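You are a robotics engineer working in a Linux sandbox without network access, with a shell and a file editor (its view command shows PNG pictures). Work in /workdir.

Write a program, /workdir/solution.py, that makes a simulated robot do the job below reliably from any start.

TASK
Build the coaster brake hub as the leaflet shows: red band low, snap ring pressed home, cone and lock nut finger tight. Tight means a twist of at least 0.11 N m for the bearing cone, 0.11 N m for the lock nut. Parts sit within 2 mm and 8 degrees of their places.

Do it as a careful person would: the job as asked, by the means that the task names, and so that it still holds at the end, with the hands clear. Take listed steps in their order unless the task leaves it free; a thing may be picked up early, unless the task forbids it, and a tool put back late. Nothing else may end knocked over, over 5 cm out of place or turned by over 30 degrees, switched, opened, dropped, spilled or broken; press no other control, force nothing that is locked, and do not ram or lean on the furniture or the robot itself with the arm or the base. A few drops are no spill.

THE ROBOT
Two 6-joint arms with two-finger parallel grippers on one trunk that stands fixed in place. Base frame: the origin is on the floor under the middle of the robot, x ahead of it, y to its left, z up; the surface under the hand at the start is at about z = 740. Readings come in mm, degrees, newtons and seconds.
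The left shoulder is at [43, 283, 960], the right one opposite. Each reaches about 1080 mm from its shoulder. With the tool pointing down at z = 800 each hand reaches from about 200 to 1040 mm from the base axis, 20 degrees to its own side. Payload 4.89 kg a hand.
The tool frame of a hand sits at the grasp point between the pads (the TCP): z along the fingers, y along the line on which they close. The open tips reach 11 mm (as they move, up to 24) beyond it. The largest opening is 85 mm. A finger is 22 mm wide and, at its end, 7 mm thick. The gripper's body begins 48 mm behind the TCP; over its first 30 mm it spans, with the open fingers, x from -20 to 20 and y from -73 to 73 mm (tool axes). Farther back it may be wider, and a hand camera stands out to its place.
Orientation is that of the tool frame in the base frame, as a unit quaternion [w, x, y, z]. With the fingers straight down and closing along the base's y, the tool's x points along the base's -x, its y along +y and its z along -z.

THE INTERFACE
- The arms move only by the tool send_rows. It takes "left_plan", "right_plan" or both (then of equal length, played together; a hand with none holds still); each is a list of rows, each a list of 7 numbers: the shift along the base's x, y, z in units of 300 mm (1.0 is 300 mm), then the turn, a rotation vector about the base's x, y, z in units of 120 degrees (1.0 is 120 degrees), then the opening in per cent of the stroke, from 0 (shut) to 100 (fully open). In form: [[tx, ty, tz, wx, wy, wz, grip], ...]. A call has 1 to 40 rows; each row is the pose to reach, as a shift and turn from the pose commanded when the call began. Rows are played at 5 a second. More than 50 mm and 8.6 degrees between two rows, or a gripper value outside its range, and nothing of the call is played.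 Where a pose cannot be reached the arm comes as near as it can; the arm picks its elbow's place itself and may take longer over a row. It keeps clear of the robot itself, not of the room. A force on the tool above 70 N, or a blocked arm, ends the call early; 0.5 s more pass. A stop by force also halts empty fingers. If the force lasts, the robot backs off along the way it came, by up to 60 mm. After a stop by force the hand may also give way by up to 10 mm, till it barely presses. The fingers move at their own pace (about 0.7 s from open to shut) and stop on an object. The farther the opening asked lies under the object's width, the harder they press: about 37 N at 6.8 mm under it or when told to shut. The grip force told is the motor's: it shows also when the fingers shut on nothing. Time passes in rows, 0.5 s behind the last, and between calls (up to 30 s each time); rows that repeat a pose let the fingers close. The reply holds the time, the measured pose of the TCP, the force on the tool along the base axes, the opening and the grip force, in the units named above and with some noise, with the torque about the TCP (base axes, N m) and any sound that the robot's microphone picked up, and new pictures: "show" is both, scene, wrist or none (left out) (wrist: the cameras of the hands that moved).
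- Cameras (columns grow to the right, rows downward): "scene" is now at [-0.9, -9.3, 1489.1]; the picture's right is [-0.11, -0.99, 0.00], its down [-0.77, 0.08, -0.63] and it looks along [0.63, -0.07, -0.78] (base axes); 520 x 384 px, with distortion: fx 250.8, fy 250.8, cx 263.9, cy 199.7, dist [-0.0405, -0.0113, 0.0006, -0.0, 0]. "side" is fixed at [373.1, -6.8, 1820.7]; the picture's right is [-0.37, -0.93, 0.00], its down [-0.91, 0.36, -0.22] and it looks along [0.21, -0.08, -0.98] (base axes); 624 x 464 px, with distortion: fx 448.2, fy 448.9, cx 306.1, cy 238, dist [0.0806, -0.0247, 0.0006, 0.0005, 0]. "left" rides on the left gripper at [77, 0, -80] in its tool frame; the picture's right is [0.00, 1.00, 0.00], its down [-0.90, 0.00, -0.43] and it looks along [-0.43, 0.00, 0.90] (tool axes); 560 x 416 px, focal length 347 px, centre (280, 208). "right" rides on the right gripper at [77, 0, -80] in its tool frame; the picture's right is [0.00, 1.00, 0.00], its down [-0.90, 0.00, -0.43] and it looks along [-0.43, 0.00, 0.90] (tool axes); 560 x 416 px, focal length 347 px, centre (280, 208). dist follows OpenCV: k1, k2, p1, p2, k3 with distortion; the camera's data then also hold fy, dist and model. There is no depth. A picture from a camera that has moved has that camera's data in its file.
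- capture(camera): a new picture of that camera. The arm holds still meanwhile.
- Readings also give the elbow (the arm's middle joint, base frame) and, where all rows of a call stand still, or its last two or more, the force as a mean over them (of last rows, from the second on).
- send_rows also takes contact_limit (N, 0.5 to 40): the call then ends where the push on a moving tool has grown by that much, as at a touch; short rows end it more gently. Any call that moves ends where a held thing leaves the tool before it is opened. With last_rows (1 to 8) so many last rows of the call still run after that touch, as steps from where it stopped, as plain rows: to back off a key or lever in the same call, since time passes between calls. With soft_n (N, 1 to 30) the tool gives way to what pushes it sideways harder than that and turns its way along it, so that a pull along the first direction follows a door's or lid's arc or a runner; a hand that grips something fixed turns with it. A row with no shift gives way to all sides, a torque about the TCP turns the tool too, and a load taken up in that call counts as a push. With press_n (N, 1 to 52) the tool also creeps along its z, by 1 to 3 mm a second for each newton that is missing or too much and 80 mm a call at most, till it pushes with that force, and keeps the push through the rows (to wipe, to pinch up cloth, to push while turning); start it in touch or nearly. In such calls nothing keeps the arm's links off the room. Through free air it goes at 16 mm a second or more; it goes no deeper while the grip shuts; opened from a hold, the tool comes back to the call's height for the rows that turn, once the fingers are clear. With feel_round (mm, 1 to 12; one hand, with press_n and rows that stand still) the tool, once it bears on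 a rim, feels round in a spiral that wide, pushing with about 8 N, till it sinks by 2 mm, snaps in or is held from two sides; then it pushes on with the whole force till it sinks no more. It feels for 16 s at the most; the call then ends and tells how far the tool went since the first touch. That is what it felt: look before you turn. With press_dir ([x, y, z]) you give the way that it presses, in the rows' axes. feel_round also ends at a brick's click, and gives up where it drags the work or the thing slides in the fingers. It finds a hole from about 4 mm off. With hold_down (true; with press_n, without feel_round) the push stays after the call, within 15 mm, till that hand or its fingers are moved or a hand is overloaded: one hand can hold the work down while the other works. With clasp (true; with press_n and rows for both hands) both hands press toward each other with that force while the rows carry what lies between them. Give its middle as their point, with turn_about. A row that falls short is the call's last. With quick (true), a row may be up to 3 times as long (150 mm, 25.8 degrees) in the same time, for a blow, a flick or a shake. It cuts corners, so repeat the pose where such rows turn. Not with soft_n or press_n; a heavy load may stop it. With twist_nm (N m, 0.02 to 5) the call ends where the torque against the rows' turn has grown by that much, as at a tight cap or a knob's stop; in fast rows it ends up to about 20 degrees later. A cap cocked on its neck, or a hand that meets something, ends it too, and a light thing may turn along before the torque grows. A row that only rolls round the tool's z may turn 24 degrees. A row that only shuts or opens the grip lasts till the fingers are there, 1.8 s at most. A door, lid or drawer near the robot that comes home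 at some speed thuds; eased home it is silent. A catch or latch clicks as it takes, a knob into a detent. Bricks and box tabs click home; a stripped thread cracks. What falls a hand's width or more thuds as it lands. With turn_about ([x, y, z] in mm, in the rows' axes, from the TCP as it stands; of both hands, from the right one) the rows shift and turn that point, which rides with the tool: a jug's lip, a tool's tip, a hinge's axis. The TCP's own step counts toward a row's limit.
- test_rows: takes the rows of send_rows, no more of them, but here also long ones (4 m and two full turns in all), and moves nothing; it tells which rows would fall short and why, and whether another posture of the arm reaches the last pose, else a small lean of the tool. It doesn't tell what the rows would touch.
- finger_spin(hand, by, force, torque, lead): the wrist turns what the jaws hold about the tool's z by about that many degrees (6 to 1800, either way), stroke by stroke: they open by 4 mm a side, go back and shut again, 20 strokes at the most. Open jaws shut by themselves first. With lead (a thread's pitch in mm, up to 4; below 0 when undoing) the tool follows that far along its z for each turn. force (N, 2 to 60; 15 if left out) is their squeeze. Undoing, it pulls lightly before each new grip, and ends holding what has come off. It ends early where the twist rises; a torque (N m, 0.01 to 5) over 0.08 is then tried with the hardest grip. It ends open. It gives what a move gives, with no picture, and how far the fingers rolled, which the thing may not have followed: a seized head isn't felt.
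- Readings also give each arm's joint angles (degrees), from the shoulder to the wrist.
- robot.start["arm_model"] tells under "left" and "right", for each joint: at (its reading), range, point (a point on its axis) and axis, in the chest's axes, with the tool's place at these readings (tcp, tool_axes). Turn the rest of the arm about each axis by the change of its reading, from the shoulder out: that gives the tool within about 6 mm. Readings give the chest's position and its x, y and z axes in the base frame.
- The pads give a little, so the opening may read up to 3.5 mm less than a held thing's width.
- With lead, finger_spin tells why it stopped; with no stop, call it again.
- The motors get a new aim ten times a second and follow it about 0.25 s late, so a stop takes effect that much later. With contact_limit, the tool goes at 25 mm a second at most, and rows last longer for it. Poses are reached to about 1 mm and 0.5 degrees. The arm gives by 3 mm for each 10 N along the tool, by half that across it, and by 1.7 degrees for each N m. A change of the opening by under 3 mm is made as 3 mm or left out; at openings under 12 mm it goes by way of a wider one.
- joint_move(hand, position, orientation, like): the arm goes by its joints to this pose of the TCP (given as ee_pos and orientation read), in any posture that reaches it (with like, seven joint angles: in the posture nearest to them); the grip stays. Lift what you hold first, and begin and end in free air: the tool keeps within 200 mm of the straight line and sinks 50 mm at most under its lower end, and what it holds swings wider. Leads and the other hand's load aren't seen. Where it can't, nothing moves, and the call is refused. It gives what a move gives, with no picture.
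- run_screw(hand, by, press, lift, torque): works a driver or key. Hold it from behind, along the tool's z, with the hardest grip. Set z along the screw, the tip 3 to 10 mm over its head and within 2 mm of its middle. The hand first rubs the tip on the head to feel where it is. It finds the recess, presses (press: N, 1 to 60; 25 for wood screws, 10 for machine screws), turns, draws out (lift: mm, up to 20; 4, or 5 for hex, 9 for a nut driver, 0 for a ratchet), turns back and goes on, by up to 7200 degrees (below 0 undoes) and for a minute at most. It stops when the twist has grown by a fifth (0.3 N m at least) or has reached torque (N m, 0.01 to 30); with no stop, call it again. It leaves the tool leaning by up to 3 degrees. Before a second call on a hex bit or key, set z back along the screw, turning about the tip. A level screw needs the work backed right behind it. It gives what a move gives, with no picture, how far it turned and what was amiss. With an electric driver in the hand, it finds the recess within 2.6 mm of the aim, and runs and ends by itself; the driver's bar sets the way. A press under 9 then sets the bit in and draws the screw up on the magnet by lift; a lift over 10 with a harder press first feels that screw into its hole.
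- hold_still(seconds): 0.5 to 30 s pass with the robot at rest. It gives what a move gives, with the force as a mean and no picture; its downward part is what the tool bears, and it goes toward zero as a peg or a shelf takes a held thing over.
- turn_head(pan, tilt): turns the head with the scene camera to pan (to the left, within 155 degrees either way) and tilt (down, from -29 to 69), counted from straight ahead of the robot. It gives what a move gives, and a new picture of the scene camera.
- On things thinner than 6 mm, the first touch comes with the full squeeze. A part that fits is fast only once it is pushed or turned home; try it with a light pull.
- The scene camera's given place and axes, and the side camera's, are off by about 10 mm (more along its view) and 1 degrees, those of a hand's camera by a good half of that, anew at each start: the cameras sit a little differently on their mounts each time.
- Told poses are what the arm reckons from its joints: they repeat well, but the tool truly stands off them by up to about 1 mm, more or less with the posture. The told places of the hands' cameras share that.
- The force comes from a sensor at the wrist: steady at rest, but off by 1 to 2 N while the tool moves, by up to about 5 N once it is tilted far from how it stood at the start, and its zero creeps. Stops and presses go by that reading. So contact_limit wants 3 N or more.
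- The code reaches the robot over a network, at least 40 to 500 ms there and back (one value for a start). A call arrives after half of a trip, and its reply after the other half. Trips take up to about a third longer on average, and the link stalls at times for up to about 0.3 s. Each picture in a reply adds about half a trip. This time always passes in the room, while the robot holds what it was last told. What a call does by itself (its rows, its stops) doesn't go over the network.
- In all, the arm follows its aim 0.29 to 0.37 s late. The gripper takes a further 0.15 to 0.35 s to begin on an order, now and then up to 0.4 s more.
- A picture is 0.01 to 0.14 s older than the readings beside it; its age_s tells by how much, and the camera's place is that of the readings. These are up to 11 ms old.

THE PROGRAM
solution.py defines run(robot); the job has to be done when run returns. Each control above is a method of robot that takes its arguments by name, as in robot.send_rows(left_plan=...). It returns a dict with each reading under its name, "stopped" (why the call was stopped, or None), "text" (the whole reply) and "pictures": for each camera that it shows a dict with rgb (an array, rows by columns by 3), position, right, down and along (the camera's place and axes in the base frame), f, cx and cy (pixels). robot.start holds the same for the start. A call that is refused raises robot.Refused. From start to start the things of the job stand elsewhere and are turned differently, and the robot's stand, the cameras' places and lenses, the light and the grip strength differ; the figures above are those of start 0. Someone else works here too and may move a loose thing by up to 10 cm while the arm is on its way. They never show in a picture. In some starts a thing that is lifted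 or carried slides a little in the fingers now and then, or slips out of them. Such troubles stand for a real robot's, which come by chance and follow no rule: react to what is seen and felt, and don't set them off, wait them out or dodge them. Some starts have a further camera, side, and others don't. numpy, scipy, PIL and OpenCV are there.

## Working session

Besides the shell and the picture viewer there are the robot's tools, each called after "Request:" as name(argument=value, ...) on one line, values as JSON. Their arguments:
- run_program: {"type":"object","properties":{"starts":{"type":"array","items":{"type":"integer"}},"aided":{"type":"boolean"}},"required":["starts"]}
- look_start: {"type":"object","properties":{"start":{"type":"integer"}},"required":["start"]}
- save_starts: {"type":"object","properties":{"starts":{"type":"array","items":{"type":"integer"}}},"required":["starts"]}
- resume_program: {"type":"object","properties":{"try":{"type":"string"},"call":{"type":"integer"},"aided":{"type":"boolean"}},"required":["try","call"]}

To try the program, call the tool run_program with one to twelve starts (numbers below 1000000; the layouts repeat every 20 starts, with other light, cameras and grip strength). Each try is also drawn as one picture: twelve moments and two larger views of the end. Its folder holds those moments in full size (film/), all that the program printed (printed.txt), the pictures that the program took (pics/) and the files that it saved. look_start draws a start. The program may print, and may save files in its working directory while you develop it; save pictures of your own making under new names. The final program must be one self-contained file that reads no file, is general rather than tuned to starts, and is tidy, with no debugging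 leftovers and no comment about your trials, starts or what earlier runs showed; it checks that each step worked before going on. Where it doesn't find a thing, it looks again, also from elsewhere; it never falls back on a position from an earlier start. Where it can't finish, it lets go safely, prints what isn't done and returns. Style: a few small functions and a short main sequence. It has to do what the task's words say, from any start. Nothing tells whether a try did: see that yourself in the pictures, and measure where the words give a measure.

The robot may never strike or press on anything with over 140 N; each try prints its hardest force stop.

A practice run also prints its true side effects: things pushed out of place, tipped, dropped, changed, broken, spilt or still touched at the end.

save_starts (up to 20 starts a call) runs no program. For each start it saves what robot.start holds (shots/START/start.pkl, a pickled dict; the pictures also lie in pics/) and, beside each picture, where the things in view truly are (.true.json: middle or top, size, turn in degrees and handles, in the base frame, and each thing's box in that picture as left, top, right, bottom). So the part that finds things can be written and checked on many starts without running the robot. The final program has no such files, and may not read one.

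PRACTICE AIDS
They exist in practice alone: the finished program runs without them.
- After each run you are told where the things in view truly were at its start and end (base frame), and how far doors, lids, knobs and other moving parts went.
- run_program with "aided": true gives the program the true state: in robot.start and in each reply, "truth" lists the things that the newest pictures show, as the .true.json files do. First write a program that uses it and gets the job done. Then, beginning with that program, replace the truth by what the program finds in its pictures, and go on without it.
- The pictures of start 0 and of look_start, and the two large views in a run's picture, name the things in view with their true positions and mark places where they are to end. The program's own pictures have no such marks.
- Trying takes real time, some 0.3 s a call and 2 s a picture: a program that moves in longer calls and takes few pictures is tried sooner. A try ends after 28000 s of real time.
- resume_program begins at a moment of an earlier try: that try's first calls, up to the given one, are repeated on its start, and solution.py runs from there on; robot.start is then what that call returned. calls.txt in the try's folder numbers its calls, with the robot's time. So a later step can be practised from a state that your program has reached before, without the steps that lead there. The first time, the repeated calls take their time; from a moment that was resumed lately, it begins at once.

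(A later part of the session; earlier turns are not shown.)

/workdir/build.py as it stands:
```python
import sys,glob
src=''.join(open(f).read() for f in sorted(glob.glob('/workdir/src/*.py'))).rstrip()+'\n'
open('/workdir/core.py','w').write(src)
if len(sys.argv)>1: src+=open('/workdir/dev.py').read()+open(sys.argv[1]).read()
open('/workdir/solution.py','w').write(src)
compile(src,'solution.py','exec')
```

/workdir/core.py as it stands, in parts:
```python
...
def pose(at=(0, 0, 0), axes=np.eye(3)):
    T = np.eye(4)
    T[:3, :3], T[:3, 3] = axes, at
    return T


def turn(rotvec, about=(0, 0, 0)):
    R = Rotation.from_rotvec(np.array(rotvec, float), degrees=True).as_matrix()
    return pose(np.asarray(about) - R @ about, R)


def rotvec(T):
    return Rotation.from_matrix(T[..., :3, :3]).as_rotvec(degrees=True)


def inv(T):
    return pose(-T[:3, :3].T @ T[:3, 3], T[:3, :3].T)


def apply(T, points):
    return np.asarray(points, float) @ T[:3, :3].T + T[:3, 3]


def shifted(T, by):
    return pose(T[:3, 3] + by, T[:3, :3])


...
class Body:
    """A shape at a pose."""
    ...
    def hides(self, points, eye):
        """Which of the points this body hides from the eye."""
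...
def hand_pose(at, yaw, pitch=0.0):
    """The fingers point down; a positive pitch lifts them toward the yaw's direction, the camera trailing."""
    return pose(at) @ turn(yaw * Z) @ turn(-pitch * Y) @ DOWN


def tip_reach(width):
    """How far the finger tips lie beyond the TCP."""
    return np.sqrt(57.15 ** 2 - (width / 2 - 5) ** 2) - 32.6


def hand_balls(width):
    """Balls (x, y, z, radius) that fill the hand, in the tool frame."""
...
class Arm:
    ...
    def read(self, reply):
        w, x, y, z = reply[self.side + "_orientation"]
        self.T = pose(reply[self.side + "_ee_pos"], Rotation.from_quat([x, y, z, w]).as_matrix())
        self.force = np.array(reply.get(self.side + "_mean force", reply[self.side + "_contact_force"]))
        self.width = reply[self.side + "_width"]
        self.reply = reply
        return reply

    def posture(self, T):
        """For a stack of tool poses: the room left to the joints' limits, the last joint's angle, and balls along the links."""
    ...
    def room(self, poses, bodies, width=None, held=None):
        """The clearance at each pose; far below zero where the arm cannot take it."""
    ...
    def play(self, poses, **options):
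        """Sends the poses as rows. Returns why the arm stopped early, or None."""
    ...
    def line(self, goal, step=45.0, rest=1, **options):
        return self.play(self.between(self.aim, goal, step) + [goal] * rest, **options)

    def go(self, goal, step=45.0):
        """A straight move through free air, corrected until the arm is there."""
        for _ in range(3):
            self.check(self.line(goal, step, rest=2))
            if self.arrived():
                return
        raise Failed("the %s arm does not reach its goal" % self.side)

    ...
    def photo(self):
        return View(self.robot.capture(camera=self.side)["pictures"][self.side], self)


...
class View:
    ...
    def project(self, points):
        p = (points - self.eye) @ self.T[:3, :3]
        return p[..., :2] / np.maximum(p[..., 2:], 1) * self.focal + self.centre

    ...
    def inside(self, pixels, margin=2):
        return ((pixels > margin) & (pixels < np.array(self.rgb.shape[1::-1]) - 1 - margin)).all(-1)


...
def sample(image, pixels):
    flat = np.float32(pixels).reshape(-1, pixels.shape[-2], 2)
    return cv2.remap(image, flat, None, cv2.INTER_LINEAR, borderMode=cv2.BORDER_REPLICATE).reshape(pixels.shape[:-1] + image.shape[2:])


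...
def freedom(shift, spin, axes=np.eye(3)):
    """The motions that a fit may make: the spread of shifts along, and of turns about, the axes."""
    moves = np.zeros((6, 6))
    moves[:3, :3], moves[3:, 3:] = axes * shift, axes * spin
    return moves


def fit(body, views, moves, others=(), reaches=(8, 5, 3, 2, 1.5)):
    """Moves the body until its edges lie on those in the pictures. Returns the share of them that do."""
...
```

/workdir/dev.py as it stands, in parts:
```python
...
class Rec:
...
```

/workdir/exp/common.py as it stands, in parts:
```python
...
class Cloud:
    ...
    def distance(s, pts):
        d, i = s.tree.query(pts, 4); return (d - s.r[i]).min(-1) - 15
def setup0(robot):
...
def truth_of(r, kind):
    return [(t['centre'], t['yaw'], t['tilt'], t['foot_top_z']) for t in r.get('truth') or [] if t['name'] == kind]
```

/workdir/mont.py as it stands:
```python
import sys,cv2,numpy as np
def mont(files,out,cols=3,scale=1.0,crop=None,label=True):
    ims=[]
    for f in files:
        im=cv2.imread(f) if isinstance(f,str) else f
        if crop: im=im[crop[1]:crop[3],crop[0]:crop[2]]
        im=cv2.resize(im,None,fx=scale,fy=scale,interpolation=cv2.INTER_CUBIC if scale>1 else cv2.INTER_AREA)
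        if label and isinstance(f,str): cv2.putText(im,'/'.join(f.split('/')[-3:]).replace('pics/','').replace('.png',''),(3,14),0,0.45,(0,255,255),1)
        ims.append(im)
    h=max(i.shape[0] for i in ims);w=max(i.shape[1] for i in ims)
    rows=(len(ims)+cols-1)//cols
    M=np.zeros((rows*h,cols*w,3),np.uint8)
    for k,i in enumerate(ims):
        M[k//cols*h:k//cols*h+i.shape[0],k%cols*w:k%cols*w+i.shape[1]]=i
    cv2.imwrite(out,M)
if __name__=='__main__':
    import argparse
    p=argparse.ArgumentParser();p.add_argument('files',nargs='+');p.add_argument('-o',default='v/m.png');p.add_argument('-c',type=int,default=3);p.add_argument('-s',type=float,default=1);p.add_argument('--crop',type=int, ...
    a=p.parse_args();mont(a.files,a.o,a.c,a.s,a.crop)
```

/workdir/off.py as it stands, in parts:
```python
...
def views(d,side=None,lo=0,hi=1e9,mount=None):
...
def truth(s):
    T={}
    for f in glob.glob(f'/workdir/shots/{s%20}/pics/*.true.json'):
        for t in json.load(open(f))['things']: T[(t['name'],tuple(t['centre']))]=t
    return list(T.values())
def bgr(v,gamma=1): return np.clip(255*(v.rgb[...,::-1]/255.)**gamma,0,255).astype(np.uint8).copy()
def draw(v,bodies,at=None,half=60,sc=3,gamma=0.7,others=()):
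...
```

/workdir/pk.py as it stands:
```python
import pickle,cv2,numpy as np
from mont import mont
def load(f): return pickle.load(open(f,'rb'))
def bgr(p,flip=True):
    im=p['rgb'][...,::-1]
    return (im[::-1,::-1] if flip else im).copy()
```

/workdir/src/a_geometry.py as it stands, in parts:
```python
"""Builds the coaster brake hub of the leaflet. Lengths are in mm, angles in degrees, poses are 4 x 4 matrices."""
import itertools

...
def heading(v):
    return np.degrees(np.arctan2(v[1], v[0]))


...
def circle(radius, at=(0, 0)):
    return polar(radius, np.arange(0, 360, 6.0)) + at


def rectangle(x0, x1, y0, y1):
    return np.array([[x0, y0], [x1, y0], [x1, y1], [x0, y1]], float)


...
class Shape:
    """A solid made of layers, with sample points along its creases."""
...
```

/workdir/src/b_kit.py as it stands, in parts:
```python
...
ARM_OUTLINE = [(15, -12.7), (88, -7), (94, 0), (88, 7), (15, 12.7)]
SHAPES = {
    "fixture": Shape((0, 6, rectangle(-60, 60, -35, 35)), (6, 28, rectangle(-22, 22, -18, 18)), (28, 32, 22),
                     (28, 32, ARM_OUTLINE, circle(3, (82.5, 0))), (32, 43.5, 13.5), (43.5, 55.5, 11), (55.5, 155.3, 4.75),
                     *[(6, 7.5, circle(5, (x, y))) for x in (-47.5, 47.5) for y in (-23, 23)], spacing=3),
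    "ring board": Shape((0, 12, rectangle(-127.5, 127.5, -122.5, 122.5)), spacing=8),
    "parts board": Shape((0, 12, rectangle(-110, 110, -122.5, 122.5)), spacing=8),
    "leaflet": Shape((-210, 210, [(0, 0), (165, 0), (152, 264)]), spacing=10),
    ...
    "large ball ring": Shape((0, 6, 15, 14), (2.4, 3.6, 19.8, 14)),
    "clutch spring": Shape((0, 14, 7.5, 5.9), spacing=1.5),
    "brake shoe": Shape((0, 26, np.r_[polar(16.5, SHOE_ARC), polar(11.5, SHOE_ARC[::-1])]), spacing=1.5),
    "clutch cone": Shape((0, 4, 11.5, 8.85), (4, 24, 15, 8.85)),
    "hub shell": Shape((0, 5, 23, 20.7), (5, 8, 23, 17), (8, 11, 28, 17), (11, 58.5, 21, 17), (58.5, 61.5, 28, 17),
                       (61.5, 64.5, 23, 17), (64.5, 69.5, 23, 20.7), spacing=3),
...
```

View /workdir/v/m.png

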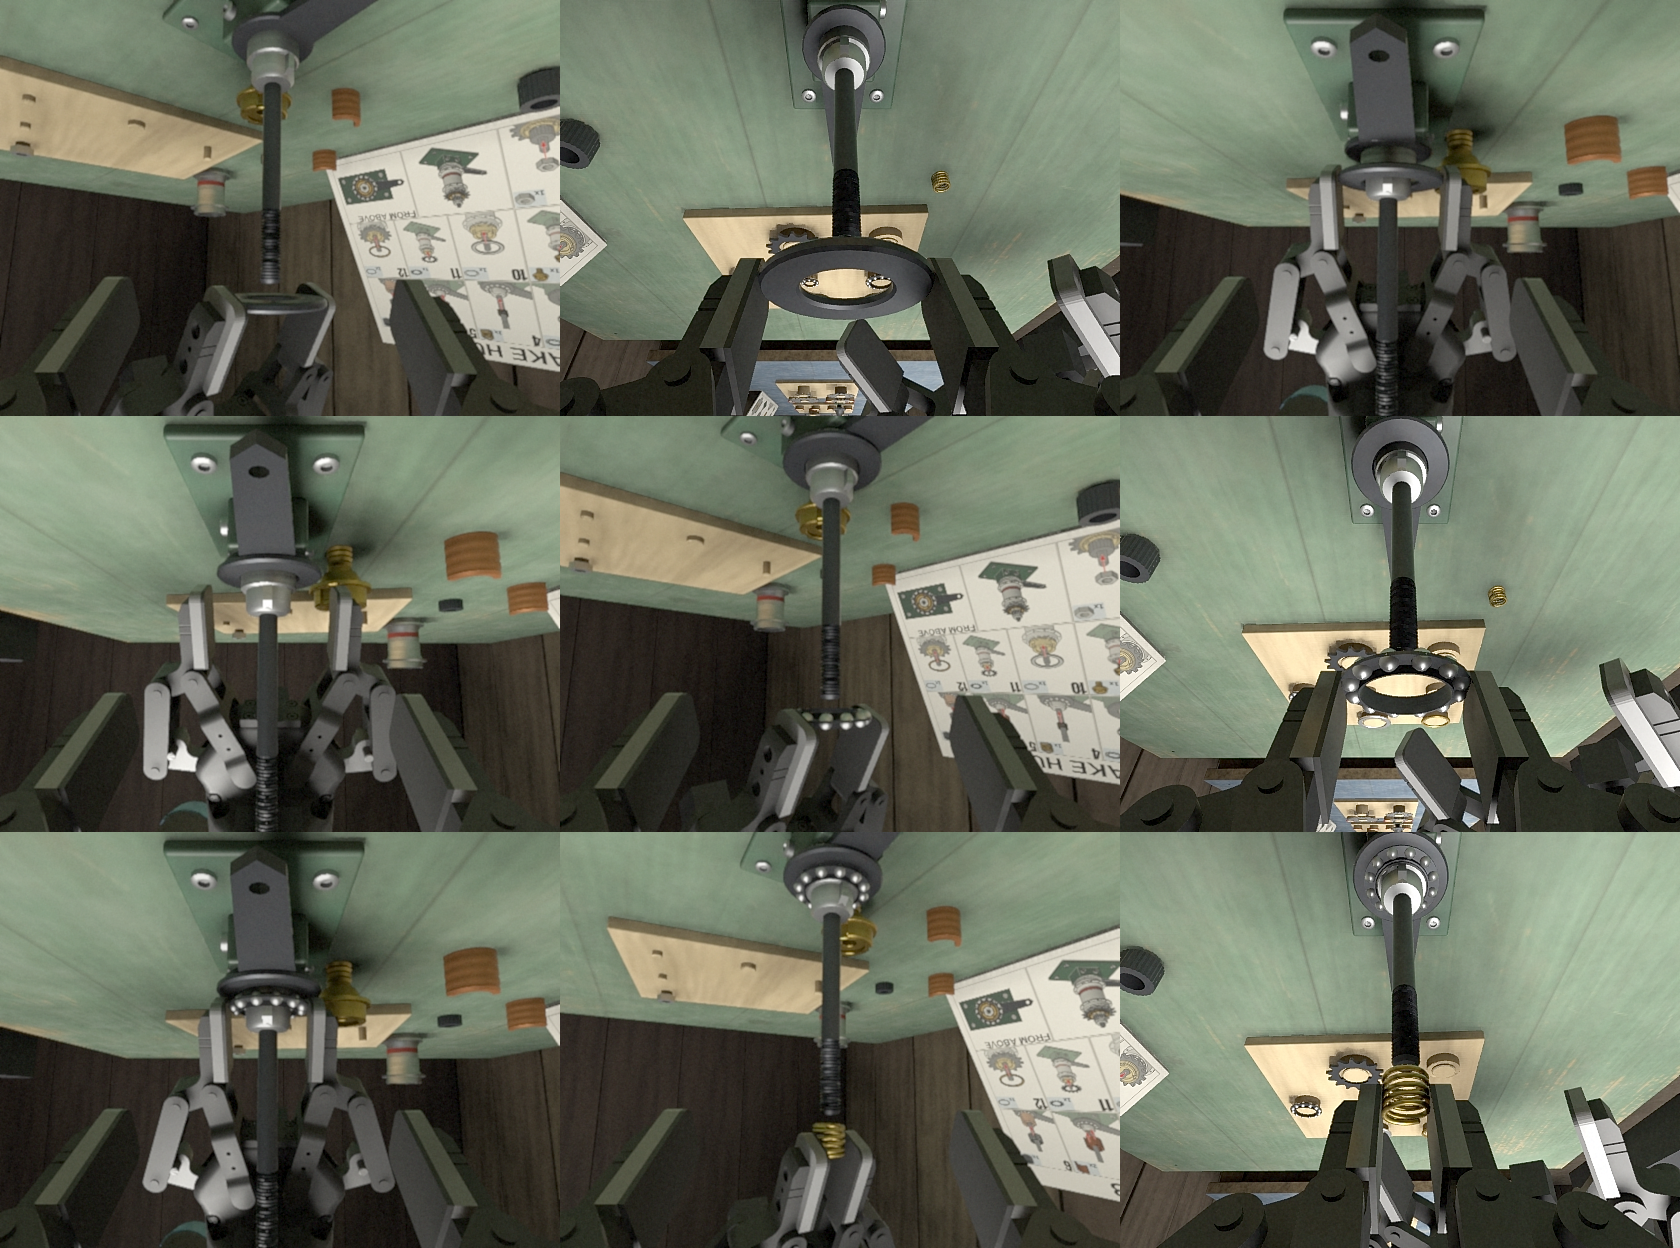

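```bash
cd /workdir && cat > t2.py <<'E'
from off import *
for s in range(20):
    for t in truth(s):
        if t.get('tilt',0)>2 and t['name']!='leaflet': print(s,{k:v for k,v in t.items() if k in('name','centre','size','yaw','tilt','foot_top_z')})
print(sorted({t['name'] for s in range(20) for t in truth(s)}))
print(truth(0)[0])
ims=[]
for s in range(10):
    V=views(f'runs/008_start{s}')
    for t in truth(s):
        if t.get('tilt',0)>2 and t['name'] in ('brake shoe','clutch spring','clutch cone','hub shell','driver'):
            c=np.array(t['centre'],float)
            vs=[v for v in V if v.inside(v.project(c),25) and not any(f.hides(c[None],v.eye)[0] for f in v.fingers)]
            vs.sort(key=lambda v:np.linalg.norm(v.eye-c))
            for v in vs[:2]:
                im=draw(v,[],at=c,half=45,sc=2.6); cv2.putText(im,f"{s} {t['name']} {t['tilt']}",(3,14),0,0.45,(0,255,255),1); ims.append(im)
mont(ims,'v/m.png',7)
E
python3 t2.py
```

```text
1 {'name': 'driver', 'centre': [684.0, 33.0, 756.0], 'size': [41.0, 41.0, 40.0], 'yaw': 95.0, 'tilt': 66, 'foot_top_z': [725.0, 786.0]}
2 {'name': 'clutch spring', 'centre': [853.0, -370.0, 748.0], 'size': [16.0, 16.0, 14.0], 'yaw': 177.0, 'tilt': 90, 'foot_top_z': [738.0, 757.0]}
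2 {'name': 'hub shell', 'centre': [756.0, 21.0, 778.0], 'size': [58.0, 58.0, 70.0], 'yaw': -125.0, 'tilt': 9, 'foot_top_z': [737.0, 819.0]}
4 {'name': 'clutch spring', 'centre': [611.0, -343.0, 748.0], 'size': [16.0, 16.0, 14.0], 'yaw': 0.0, 'tilt': 90, 'foot_top_z': [738.0, 757.0]}
4 {'name': 'clutch cone', 'centre': [610.0, -46.0, 755.0], 'size': [31.0, 31.0, 24.0], 'yaw': -95.0, 'tilt': 90, 'foot_top_z': [733.0, 777.0]}
4 {'name': 'hub shell', 'centre': [738.0, -188.0, 776.0], 'size': [58.0, 58.0, 70.0], 'yaw': -35.0, 'tilt': 4, 'foot_top_z': [739.0, 814.0]}
6 {'name': 'brake shoe', 'centre': [699.0, 52.0, 747.0], 'size': [32.0, 13.0, 26.0], 'yaw': -95.0, 'tilt': 90, 'foot_top_z': [738.0, 755.0]}
6 {'name': 'brake shoe', 'centre': [727.0, -343.0, 747.0], 'size': [32.0, 13.0, 26.0], 'yaw': -6.0, 'tilt': 90, 'foot_top_z': [740.0, 753.0]}
6 {'name': 'clutch cone', 'centre': [809.0, -91.0, 755.0], 'size': [31.0, 31.0, 24.0], 'yaw': -147.0, 'tilt': 21, 'foot_top_z': [736.0, 774.0]}
6 {'name': 'hub shell', 'centre': [830.0, -239.0, 780.0], 'size': [58.0, 58.0, 70.0], 'yaw': 33.0, 'tilt': 16, 'foot_top_z': [735.0, 824.0]}
8 {'name': 'brake shoe', 'centre': [713.0, -252.0, 747.0], 'size': [32.0, 13.0, 26.0], 'yaw': -64.0, 'tilt': 90, 'foot_top_z': [738.0, 755.0]}
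9 {'name': 'hub shell', 'centre': [696.0, -376.0, 769.0], 'size': [58.0, 58.0, 70.0], 'yaw': 178.0, 'tilt': 90, 'foot_top_z': [735.0, 802.0]}
10 {'name': 'brake shoe', 'centre': [489.0, -102.0, 747.0], 'size': [32.0, 13.0, 26.0], 'yaw': -7.0, 'tilt': 90, 'foot_top_z': [738.0, 755.0]}
10 {'name': 'hub shell', 'centre': [656.0, 25.0, 778.0], 'size': [58.0, 58.0, 70.0], 'yaw': 47.0, 'tilt': 9, 'foot_top_z': [737.0, 819.0]}
13 {'name': 'brake shoe', 'centre': [478.0, -361.0, 747.0], 'size': [32.0, 13.0, 26.0], 'yaw': -78.0, 'tilt': 90, 'foot_top_z': [740.0, 753.0]}
13 {'name': 'bearing cone', 'centre': [779.0, -328.0, 745.0], 'size': [25.0, 25.0, 11.0], 'yaw': 172.0, 'tilt': 180, 'foot_top_z': [740.0, 751.0]}
16 {'name': 'brake shoe', 'centre': [825.0, -133.0, 747.0], 'size': [32.0, 13.0, 26.0], 'yaw': -77.0, 'tilt': 90, 'foot_top_z': [738.0, 755.0]}
17 {'name': 'hub shell', 'centre': [911.0, -264.0, 776.0], 'size': [58.0, 58.0, 70.0], 'yaw': -8.0, 'tilt': 4, 'foot_top_z': [739.0, 813.0]}
19 {'name': 'brake shoe', 'centre': [549.0, -163.0, 747.0], 'size': [32.0, 13.0, 26.0], 'yaw': 179.0, 'tilt': 90, 'foot_top_z': [738.0, 755.0]}
19 {'name': 'hub shell', 'centre': [339.0, -322.0, 769.0], 'size': [58.0, 58.0, 70.0], 'yaw': -78.0, 'tilt': 90, 'foot_top_z': [735.0, 802.0]}
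['bearing cone', 'brake shoe', 'clutch cone', 'clutch spring', 'driver', 'hub parts board', 'hub shell', 'hub sprocket', 'large ball ring', 'large dust cover', 'lock nut', 'ring board', 'small ball ring', 'small dust cover', 'snap ring']
{'name': 'large dust cover', 'centre': [503.0, 60.0, 764.0], 'size': [52.0, 52.0, 4.0], 'yaw': -88.0, 'tilt': 0, 'foot_top_z': [762.0, 766.0]}
```

View /workdir/v/m.png

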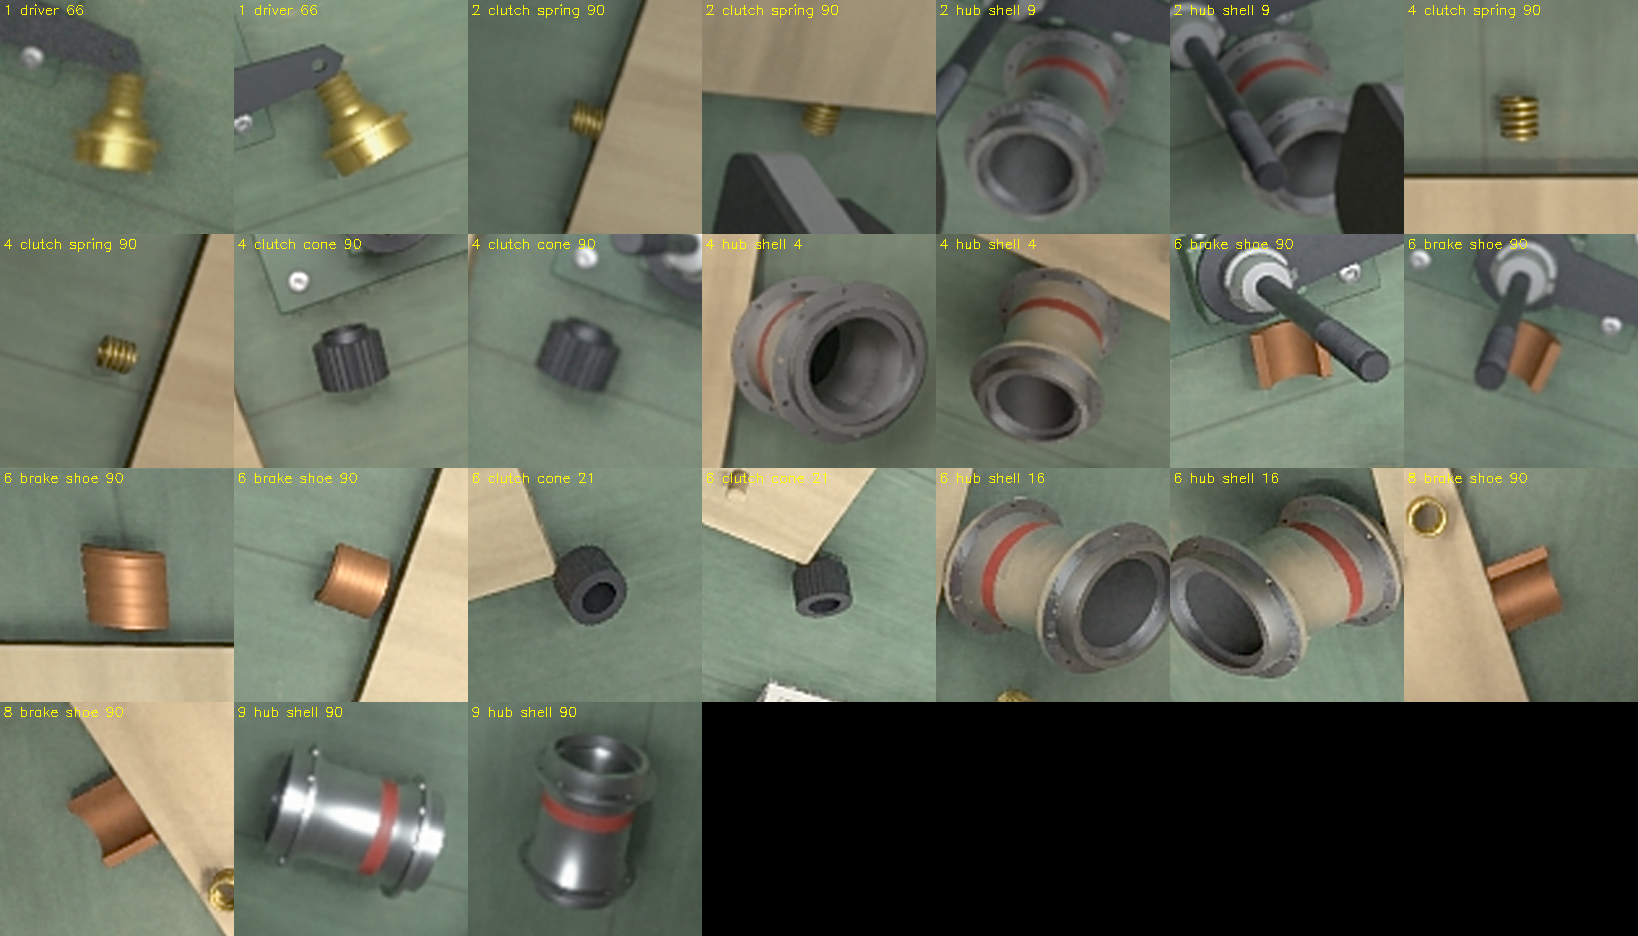

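```bash
cd /workdir && cat > t2.py <<'E'
from off import *
V={v.n:v for v in views('runs/009_start0')}
A=np.array([550.6,-161.4,0])
ims=[draw(V[n],[],at=A+z*Z,half=50,sc=4,gamma=0.5) for n,z in ((90,900),(91,900),(25,897),(34,783),(36,783),(69,783),(71,783),(106,795))]
mont(ims,'v/m.png',4)
E
python3 t2.py; cat runs/009_start0/calls.txt | sed -n '96,110p' | cut -c1-300
```

```text
96 180.8 s send_rows
97 182.1 s send_rows
98 183.6 s send_rows
99 185.2 s send_rows
100 185.4 s capture
101 187.3 s send_rows
102 187.5 s capture
103 189.8 s send_rows
104 191.3 s send_rows
105 193.2 s send_rows
106 193.5 s capture
107 198.1 s send_rows
108 201.1 s send_rows
109 201.3 s capture
110 203.8 s send_rows
```

View /workdir/v/m.png

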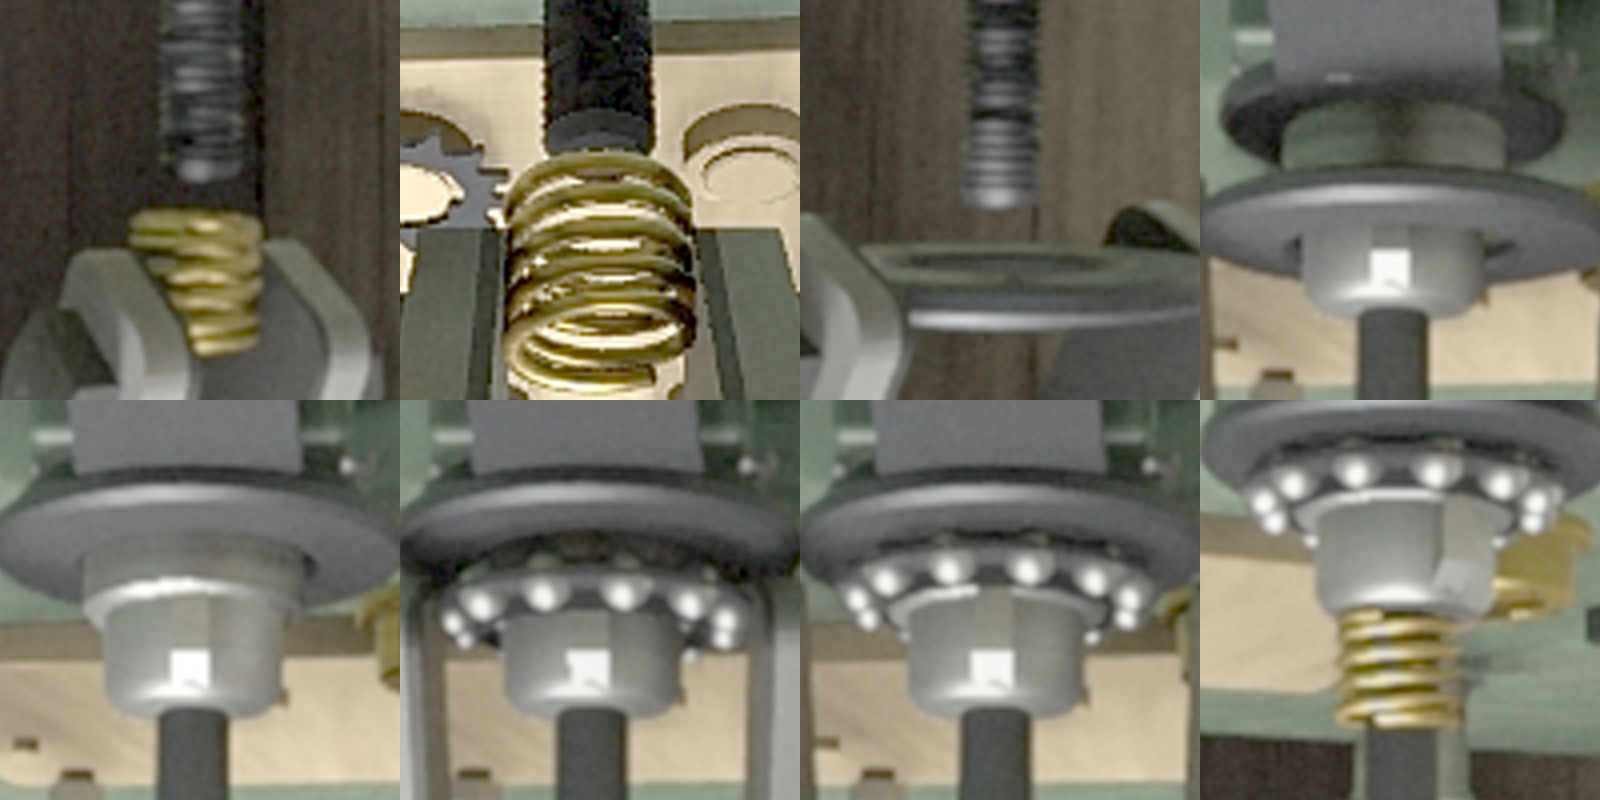

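```bash
cd /workdir && cat > exp/r1.py <<'E'
def run(robot):
    robot = Rec(robot); L, R, W = setup0(robot)
    R.opening = 7
    home = hand_pose((550.7, -166.3, 929.7), 90, 28)
    R.aim = R.T
    A = np.array([550.6, -161.4, 0])
    def inhand():
        v = R.photo(); m = Body('clutch spring', v.tool @ inv(home) @ pose(A + 901 * Z)); m0 = m.T
        s = fit(m, [v], freedom([1.5, .5, 1.5], [.5, 8, .5], v.tool[:3, :3]))
        print('   in hand %.2f' % s, m.T[:3, 3] - m0[:3, 3], rotvec(m.T @ inv(m0)))
    inhand()
    for mode, off in (('lim', (0, 0)), ('lim', (1.5, 0)), ('lim', (0, 1.5)), ('lim', (0, -1.5)), ('feel', (2.5, 0)), ('feel', (0, 2.5)), ('feel', (0, -3))):
        R.go(shifted(home, [*off, -3]), 10)
        if mode == 'lim':
            r = R.line(shifted(R.aim, -15 * Z), 2, contact_limit=10)
        else:
            r = R.play([R.aim] * 2, press_n=4, feel_round=4, press_dir=[0, 0, -1])
        print(mode, off, r, R.T[:3, 3] - home[:3, 3], R.force, R.reply['text'].split('\n')[-3:] if mode == 'feel' else '')
        inhand()
        R.line(shifted(R.aim, (home[2, 3] + 10 - R.aim[2, 3]) * Z), 10)
E
cat exp/common.py exp/r1.py > exp/cur.py; python3 build.py exp/cur.py
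```

```text
(no output)
```

Request:
resume_program(try="009_start0", call=97, aided=true)

```text
start 0: the program ran to its end; ended at 267 s after 34 calls; force stops 0; side effects: coaster spring is still touched; picture: runs/010_start0/film.png
truly, at the start (base frame, mm): large dust cover middle [503.0, 60.0, 764.0], turned -88.0 degrees; large ball ring middle [499.0, 150.0, 765.0], turned -88.0 degrees; clutch spring middle [462.0, -23.0, 747.0], turned 69.0 degrees; brake shoe middle [674.0, -195.0, 753.0], turned 10.0 degrees; brake shoe middle [780.0, -304.0, 753.0], turned 52.0 degrees; clutch cone middle [755.0, -73.0, 752.0], turned -117.0 degrees; hub shell middle [734.0, -491.0, 775.0], turned -154.0 degrees; large ball ring middle [669.0, 151.0, 765.0], turned -88.0 degrees; driver middle [596.0, -217.0, 760.0], turned -105.0 degrees; small dust cover middle [586.0, 238.0, 763.0], turned -88.0 degrees; hub sprocket middle [598.0, 63.0, 765.0], turned -88.0 degrees; small ball ring middle [589.0, 153.0, 764.0], turned -88.0 degrees; snap ring middle [496.0, 235.0, 764.0], turned -88.0 degrees; bearing cone middle [745.0, -369.0, 745.0], turned -168.0 degrees; lock nut middle [495.0, -512.0, 762.0], turned -83.0 degrees; ring board middle [582.0, 150.0, 753.0], turned -88.0 degrees
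truly, at the end (base frame, mm): large dust cover middle [551.0, -160.0, 776.0], turned -27.0 degrees; large ball ring middle [550.0, -160.0, 781.0], turned -44.0 degrees; clutch spring middle [550.0, -160.0, 918.0], turned 127.0 degrees; brake shoe middle [674.0, -195.0, 753.0], turned 10.0 degrees; brake shoe middle [780.0, -304.0, 753.0], turned 52.0 degrees; clutch cone middle [755.0, -73.0, 752.0], turned -117.0 degrees; hub shell middle [734.0, -491.0, 775.0], turned -154.0 degrees; large ball ring middle [669.0, 151.0, 765.0], turned -88.0 degrees; driver middle [596.0, -217.0, 760.0], turned -105.0 degrees; small dust cover middle [586.0, 238.0, 763.0], turned -88.0 degrees; hub sprocket middle [598.0, 63.0, 765.0], turned -88.0 degrees; small ball ring middle [589.0, 153.0, 764.0], turned -88.0 degrees; snap ring middle [496.0, 235.0, 764.0], turned -88.0 degrees; bearing cone middle [745.0, -369.0, 745.0], turned -168.0 degrees; lock nut middle [495.0, -512.0, 762.0], turned -83.0 degrees; ring board middle [582.0, 150.0, 753.0], turned -88.0 degrees
left [ 5.14 -0.31 -0.59 -0.15 -0.08 -0.15]
right [-3.08  2.64 12.99  0.05  0.44  0.08]
   in hand 0.59 [ 0.12  0.05 -0.77] [-0.49  0.02  0.  ]
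lim (0, 0) stopped in row 5 (right hand): the force on the tool changed by as much as was asked; the commanded pose now lies on the row's line, as far along as the tool got [-0.5 -1.  -5.2] [-0.9  0.6  0.6] 
   in hand 0.61 [ 0.12  0.36 -0.74] [0.58 0.02 0.  ]
lim (1.5, 0) stopped in row 5 (right hand): the force on the tool changed by as much as was asked; the commanded pose now lies on the row's line, as far along as the tool got [ 2.1  0.3 -5. ] [-1.   0.6  0.9] 
   in hand 0.61 [ 0.12  0.16 -0.54] [ 0.31  0.05 -0.  ]
lim (0, 1.5) None [  0.6   1.8 -18.4] [-1.4  0.3  0.9] 
   in hand 0.63 [ 0.2   0.13 -0.51] [-0.8 -0.   0. ]
lim (0, -1.5) stopped in row 5 (right hand): the force on the tool changed by as much as was asked; the commanded pose now lies on the row's line, as far along as the tool got [-0.2 -0.6 -5.5] [-0.9  0.   0.7] 
   in hand 0.64 [ 0.11  0.3  -0.29] [ 2.14  0.02 -0.  ]
feel (2.5, 0) None [ -0.5   1.9 -57.6] [-1.2   0.02  1.91] ['chest position: [0.1, 0.1, 960.0]', 'chest axes: [[1.0, 0.0, 0.0], [0.0, 1.0, 0.0], [0.0, 0.0, 1.0]]', 'head pan, tilt: [-6.2, 51.0]']
   in hand 0.49 [ 0.33  0.92 -0.23] [ 3.61  0.04 -0.  ]
feel (0, 2.5) None [  0.4   1.9 -82.5] [-1.11  0.17  0.61] ['chest position: [0.1, 0.1, 960.0]', 'chest axes: [[1.0, 0.0, 0.0], [0.0, 1.0, 0.0], [0.0, 0.0, 1.0]]', 'head pan, tilt: [-6.2, 51.0]']
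   in hand 0.51 [ 0.3  1.2 -0.3] [3.79 0.01 0.03]
feel (0, -3) None [ -0.1   1.1 -53.3] [-1.33  0.49  1.96] ['chest position: [0.1, 0.1, 960.0]', 'chest axes: [[1.0, 0.0, 0.0], [0.0, 1.0, 0.0], [0.0, 0.0, 1.0]]', 'head pan, tilt: [-6.2, 51.0]']
   in hand 0.51 [ 0.37  0.46 -0.18] [0.83 0.06 0.  ]
```

```bash
cd /workdir && cut -c1-420 runs/010_start0/log.txt | grep -v capture | tail -16
```

```text
15 17 202.9 send_rows {'right_plan': 4} [551.1, -164.4, 939.9] 15.6 [-1.1, 0.5, 0.0] [-0.07, -0.16, -0.1] 
16 18 204.6 send_rows {'right_plan': 4} [550.7, -167.1, 927.1] 15.6 [-1.0, 0.5, 0.3] [-0.1, -0.13, -0.07] 
17 20 206.5 send_rows {'right_plan': 9, 'contact_limit': 10} [550.5, -166.9, 924.2] 15.6 [-0.9, 0.0, 0.7] [-0.06, -0.14, -0.08] stopped in row 5 (right hand): the force on the tool changed by as much as was asked; the commanded pose now lies on the row's line, as far along as the tool got
19 22 208.4 send_rows {'right_plan': 3} [551.1, -167.3, 940.0] 15.6 [-1.5, 0.3, 0.1] [-0.05, -0.21, -0.13] 
20 23 210.1 send_rows {'right_plan': 4} [554.1, -166.3, 927.2] 15.6 [-1.2, 0.1, 0.7] [-0.06, -0.17, -0.09] 
21 24 211.7 send_rows {'right_plan': 3} [553.1, -166.5, 926.3] 15.6 [-1.1, 0.6, 0.1] [-0.09, -0.16, -0.09] 
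22 35 225.2 send_rows {'right_plan': 2, 'press_n': 4, 'feel_round': 4, 'press_dir': [0, 0, -1]} [550.2, -164.4, 872.1] 15.6 [-0.8, 0.5, 1.0] [-0.15, -0.12, -0.05] the right tool went since the first touch: [-3.0, 1.8, -52.5]
24 37 228.1 send_rows {'right_plan': 8} [549.7, -164.8, 940.0] 15.6 [-0.9, 0.1, 0.1] [-0.03, -0.13, -0.09] 
25 39 229.8 send_rows {'right_plan': 4} [550.5, -163.8, 926.6] 15.6 [-1.1, -0.1, 0.5] [-0.02, -0.16, -0.06] 
26 40 231.4 send_rows {'right_plan': 3} [550.5, -163.8, 926.7] 15.6 [-1.0, 0.1, 0.7] [-0.06, -0.15, -0.07] 
27 50 244.3 send_rows {'right_plan': 2, 'press_n': 4, 'feel_round': 4, 'press_dir': [0, 0, -1]} [551.1, -164.4, 847.2] 15.6 [-1.4, 0.5, 0.8] [-0.12, -0.19, -0.09] 
29 54 247.8 send_rows {'right_plan': 11} [550.2, -164.1, 939.5] 15.6 [-1.2, -0.1, 0.0] [0.01, -0.17, -0.1] 
30 55 249.5 send_rows {'right_plan': 4} [550.4, -168.7, 926.1] 15.6 [-0.8, 0.5, 0.6] [-0.11, -0.1, -0.06] 
31 56 251.1 send_rows {'right_plan': 3} [550.4, -168.7, 926.2] 15.6 [-0.7, 0.4, 0.4] [-0.09, -0.09, -0.05] 
32 68 263.8 send_rows {'right_plan': 2, 'press_n': 4, 'feel_round': 4, 'press_dir': [0, 0, -1]} [550.6, -165.2, 876.4] 15.6 [-0.9, 0.2, 0.2] [-0.06, -0.12, -0.06] the right tool went since the first touch: [0.1, 4.3, -47.8]
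34 71 266.7 send_rows {'right_plan': 8} [550.6, -165.3, 939.9] 15.6 [-1.3, 0.1, 0.2] [-0.04, -0.17, -0.11] 
```

```bash
cd /workdir
cat > t2.py <<'E'
from off import *
import geo
# parts board and ring board in their own frames
def top(V,T,z,half,sc=2):
    g=np.stack(np.meshgrid(np.arange(-half,half,1/sc),np.arange(half,-half,-1/sc)),-1); P=apply(T,np.concatenate([g,np.full(g.shape[:2]+(1,),z)],-1))
    c=apply(T,[0,0,z]); v=min(V,key=lambda v:np.linalg.norm(v.project(c)-[280,150]))
    im=np.uint8(sample(bgr(v,0.8),v.project(P)))
    for k in range(-125,126,25):
        p=int((k+half)*sc); cv2.line(im,(p,0),(p,8),(0,0,255)); cv2.line(im,(0,p),(8,p),(0,0,255))
    return im
ims=[]
for s in (0,1,2,3,4,6):
    V=views(f'runs/008_start{s}')
    for t in truth(s):
        if t['name']=='hub parts board': ims.append(top(V,pose([*t['centre'][:2],0])@turn(t['yaw']*Z),752,135)); print(t)
mont(ims,'v/m.png',3)
E
python3 t2.py
```

```text
{'name': 'hub parts board', 'centre': [644.0, -309.0, 754.0], 'size': [220.0, 245.0, 28.0], 'yaw': -85.0, 'tilt': 0, 'foot_top_z': [740.0, 768.0], 'box': [0, 154, 46, 261]}
{'name': 'hub parts board', 'centre': [590.0, -212.0, 754.0], 'size': [220.0, 245.0, 28.0], 'yaw': -89.0, 'tilt': 0, 'foot_top_z': [740.0, 768.0], 'box': [0, 187, 10, 215]}
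```

View /workdir/v/m.png

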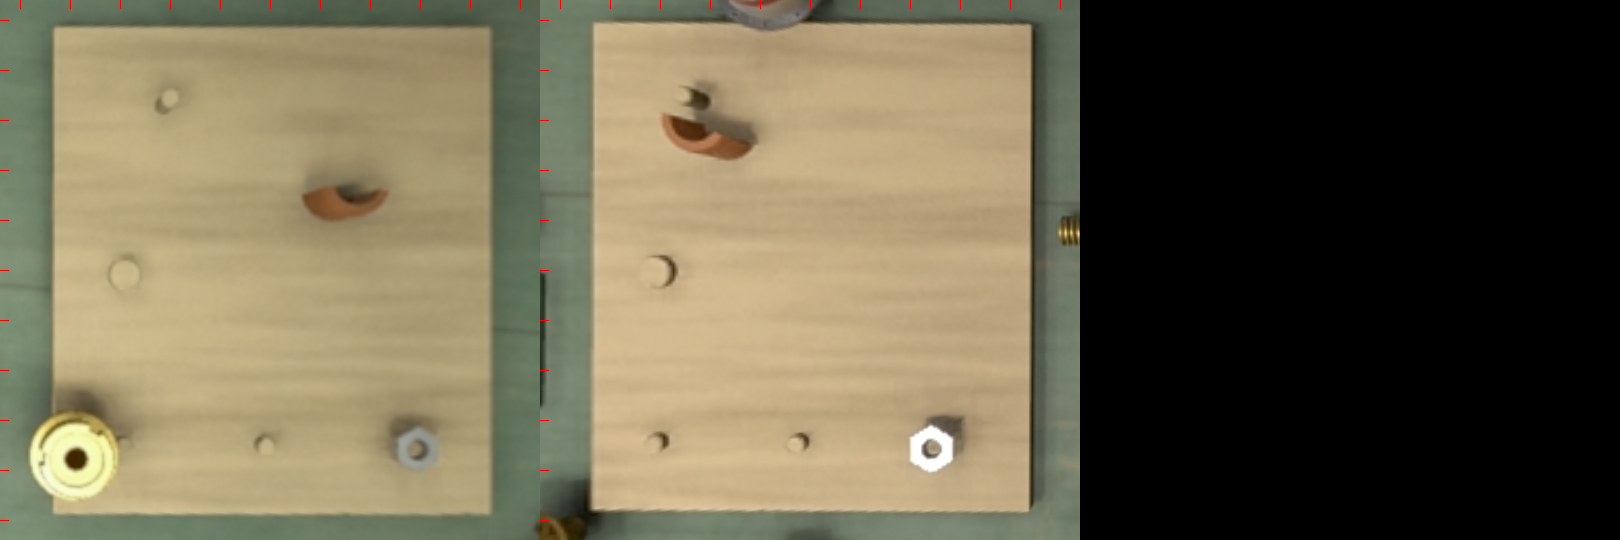

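```bash
cd /workdir && python3 - <<'E'
import re
s=open('src/b_kit.py').read()
s=s.replace('''    "fixture": Shape((0, 6, rectangle(-60, 60, -35, 35)), (6, 28, rectangle(-22, 22, -18, 18)), (28, 32, 22),
                     (28, 32, ARM_OUTLINE, circle(3, (82.5, 0))), (32, 43.5, 13.5), (43.5, 55.5, 11), (55.5, 155.3, 4.75),''','''    "fixture": Shape((0, 6, rectangle(-60, 60, -35, 35)), (6, 30, rectangle(-22, 22, -18, 18)), (30, 34, 22),
                     (30, 34, ARM_OUTLINE, circle(3, (82.5, 0))), (34, 43.5, 13.5), (43.5, 56, 11), (56, 155.3, 4.75),''')
s=s.replace('''"parts board": Shape((0, 12, rectangle(-110, 110, -122.5, 122.5)), spacing=8),''','''"parts board": Shape((0, 12, rectangle(-110, 110, -122.5, 122.5)), (12, 22, circle(7.5, (-75, -2.5))),
                         *[(12, 28, circle(4.2, at)) for at in ((-52, 83), (-75, -87.5), (-5, -87.5), (65, -87.5))], spacing=8),''')
s+='''
# The lines along which the pads may bear on a part: the width there, the line's x, and its lowest and highest z.
GRIPS = {
    "large dust cover": [(52, 0, 0, 4)],
    "large ball ring": [(40, 0, 2, 6)],
    "clutch spring": [(16, 0, 0, 14)],
    "brake shoe": [(32, 4.3, 0, 26)],
    "clutch cone": [(30, 0, 5, 24)],
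    "hub shell": [(46, 0, 61.5, 69.5), (42, 0, 11, 58.5)],
    "driver": [(34, 0, 31, 40)],
    "small dust cover": [(48, 0, 0, 3)],
    "hub sprocket": [(61, 0, 0, 3)],
    "snap ring": [(42, 0, 0, 3.5)],
    "small ball ring": [(23, 0, 1.5, 5)],
    "bearing cone": [(24, 0, 0, 11)],
    "lock nut": [(19, 0, 0, 8)],
}
SPINS = {"brake shoe": [0], "hub sprocket": (np.arange(14) + 0.5) * 360 / 14, "lock nut": np.arange(30, 390, 60)}
'''
open('src/b_kit.py','w').write(s)
E
cat > src/f_plan.py <<'E'


# ---------------------------------------------------------------- grasps

class Grasp:
    """A tool pose in a part's frame, the jaws closing along the part's y."""

    def __init__(self, T, width, pitch, merit):
        self.T, self.width, self.pitch, self.merit = T, width, pitch, merit


@functools.lru_cache(None)
def grasps(kind):
    """The grasps in which only the pads meet the part, the firmest first."""
    found = []
    for (width, x, low, high), pitch, side, depth in itertools.product(
            GRIPS[kind], (0, 14, -14, 28, -28, 42, -42, 58, -58, 75, -75, 90, -90), (0, 4, -4, 7.5, -7.5), (2, 3, 4.5, 6.5, 9, 12, 16)):
        tip, hand = tip_reach(width), hand_balls(width + 3)
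        for z, yaw in itertools.product({max(high - 2, (low + high) / 2), (low + high) / 2}, (0, 180) if x else (0,)):
            T = hand_pose((x, 0, z), yaw, pitch) @ pose((side, 0, depth - tip))
            line = apply(inv(T), np.linspace((x, 0, low), (x, 0, high), 40))
            margin = np.minimum(11 - abs(line[:, 0]), tip - line[:, 2])
            covered = np.mean(margin > 0.8) * (high - low)
            if covered > 1.9 and (SHAPES[kind].distance(apply(T, hand[:, :3])) - hand[:, 3]).min() > 0.7:
                firm = min(covered / min(high - low, 12), 1) + min(margin.max(), 4.5) / 4.5
                found.append(Grasp(T, width, pitch, firm - abs(pitch) / 45 - 0.3 * (pitch > 0) - 0.005 * depth))
    return sorted(found, key=lambda grasp: -grasp.merit)


def rate(arm, poses, bodies, width, enough):
    """Up to 2 for tool poses with enough room and an easy posture; far below zero for impossible ones."""
    room, (joints, roll, _) = arm.room(poses, bodies, width), arm.posture(poses)
    ease = np.minimum(joints, 30) / 60 + 0.5 - abs(roll) / 500 - np.maximum(-arm.sign * poses[:, 1, 3], 0) / 800
    return np.where(room > 0.3, np.minimum(room / enough, 1) + ease - 8 * abs(poses[:, 2, 1]), -99)


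def plan(arms, part, goals, bodies, pitches=(-90, 90)):
    """The best way to carry the part to one of the goals: arm, grasp, tool pose at the part, goal. None if there is none."""
    spins = np.array([turn(a * Z) for a in SPINS.get(part.kind, np.arange(0, 360, 15))])
    best, top = None, -50
    for grasp in grasps(part.kind):
        if grasp.merit + 4 < top + 0.15:
            break
        picks = part.T @ spins @ grasp.T
        usable = (abs(picks[:, 2, 1]) < 0.2) & (picks[:, 2, 2] < -0.15) & (pitches[0] <= grasp.pitch <= pitches[1])
        for arm in arms if usable.any() else ():
            at_part = rate(arm, picks[usable], bodies, grasp.width + 9, 3)
            for k in np.argsort(-at_part)[:2]:
                if grasp.merit + at_part[k] + 2 > top:
                    at_goal = rate(arm, np.array(goals) @ spins[usable][k] @ grasp.T, bodies, grasp.width + 2, 1.5)
                    if grasp.merit + at_part[k] + at_goal.max() > top:
                        top, best = grasp.merit + at_part[k] + at_goal.max(), (arm, grasp, picks[usable][k], goals[at_goal.argmax()])
    return best
E
sed -i 's/^import itertools/import functools\nimport itertools/' src/a_geometry.py
cat > t2.py <<'E'
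from off import *
exec(open('exp/common.py').read())
st=pickle.load(open('shots/0/start.pkl','rb'))
class Rb: start=st
L,R,W=setup0(Rb)
A=W['fix'].T
built=[]
for key,seat,lift in (('ldc',34,0),('lbr',38,0),('spring',56,0),('shoe',44,0),('shoe2',44,0),('cl',66,0),('shell',39,0),('lbr2',103,3),('driver',82,0),('sdc',113,0),('spr',116,0),('snap',119,0),('sbr',118,3),('bc',155,0),('nut',155,0)):
    b=W[key]; t=time.time(); n=len(grasps(b.kind)); t1=time.time()
    yaws={'shoe':[90],'shoe2':[-90],'spr':[0,120,240]}.get(key,range(0,360,15))
    goals=[A@pose((0,0,seat+lift))@turn(y*Z) for y in yaws]
    p=plan([L,R],b,goals,[v for v in W.values() if v is not b])
    if p:
        arm,g,pick,goal=p; pl=goal@inv(b.T)@pick
        print(key,n,'%.1f %.1f'%(t1-t,time.time()-t1),arm.side,g.pitch,'%.2f'%g.merit,inv(g.T)[:3,3],heading(-pick[:3,0]).round(),heading(-pl[:3,0]).round(),arm.room([pick],[v for v in W.values() if v is not b],g.width+9),arm.room([pl],[v for v in W.values() if v is not b],g.width+2))
    else: print(key,n,None)
    b.T=shifted(goals[0],-lift*Z)
E
python3 build.py; python3 t2.py
```

```text
left [ 5.14 -0.31 -0.59 -0.15 -0.08 -0.15]
right [-3.08  2.64 12.99  0.05  0.44  0.08]
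ldc 455 0.3 3.8 right -28 1.36 [-4.94  0.   19.32] 30.0 60.0 [8.25] [3.28]
lbr 455 0.3 8.3 right -28 1.03 [-9.38  0.   24.08] 45.0 15.0 [12.26] [1.25]
spring 910 0.3 5.6 right -28 1.29 [-10.79   0.    26.15] 30.0 15.0 [2.16] [1.85]
shoe 1820 0.4 0.9 right 14 1.38 [-5.03  0.   35.14] -38.0 -0.0 [7.16] [2.04]
shoe2 1820 0.0 1.1 right -14 1.68 [ 5.03  0.   35.14] 100.0 -0.0 [8.7] [2.04]
cl 910 0.3 6.4 right -28 1.36 [-6.81  0.   31.97] -30.0 15.0 [6.65] [2.32]
shell 295 1.1 0.0 right 0 1.76 [ 0.    0.   84.14] -15.0 15.0 [40.] [14.25]
lbr2 455 None
driver 194 0.5 0.1 right 0 1.82 [ 0.    0.   54.78] -16.0 15.0 [8.45] [5.22]
sdc 455 0.2 0.5 left 0 1.99 [-4.   0.  19.8] -0.0 -45.0 [10.3] [4.13]
spr 455 0.3 0.1 right 0 1.99 [-4.    0.   17.05] 53.0 -9.0 [13.] [6.51]
snap 455 None
sbr 455 None
bc 910 0.3 0.4 right 0 1.69 [ 0.    0.   26.62] -0.0 15.0 [3.24] [7.75]
nut 0 None
```

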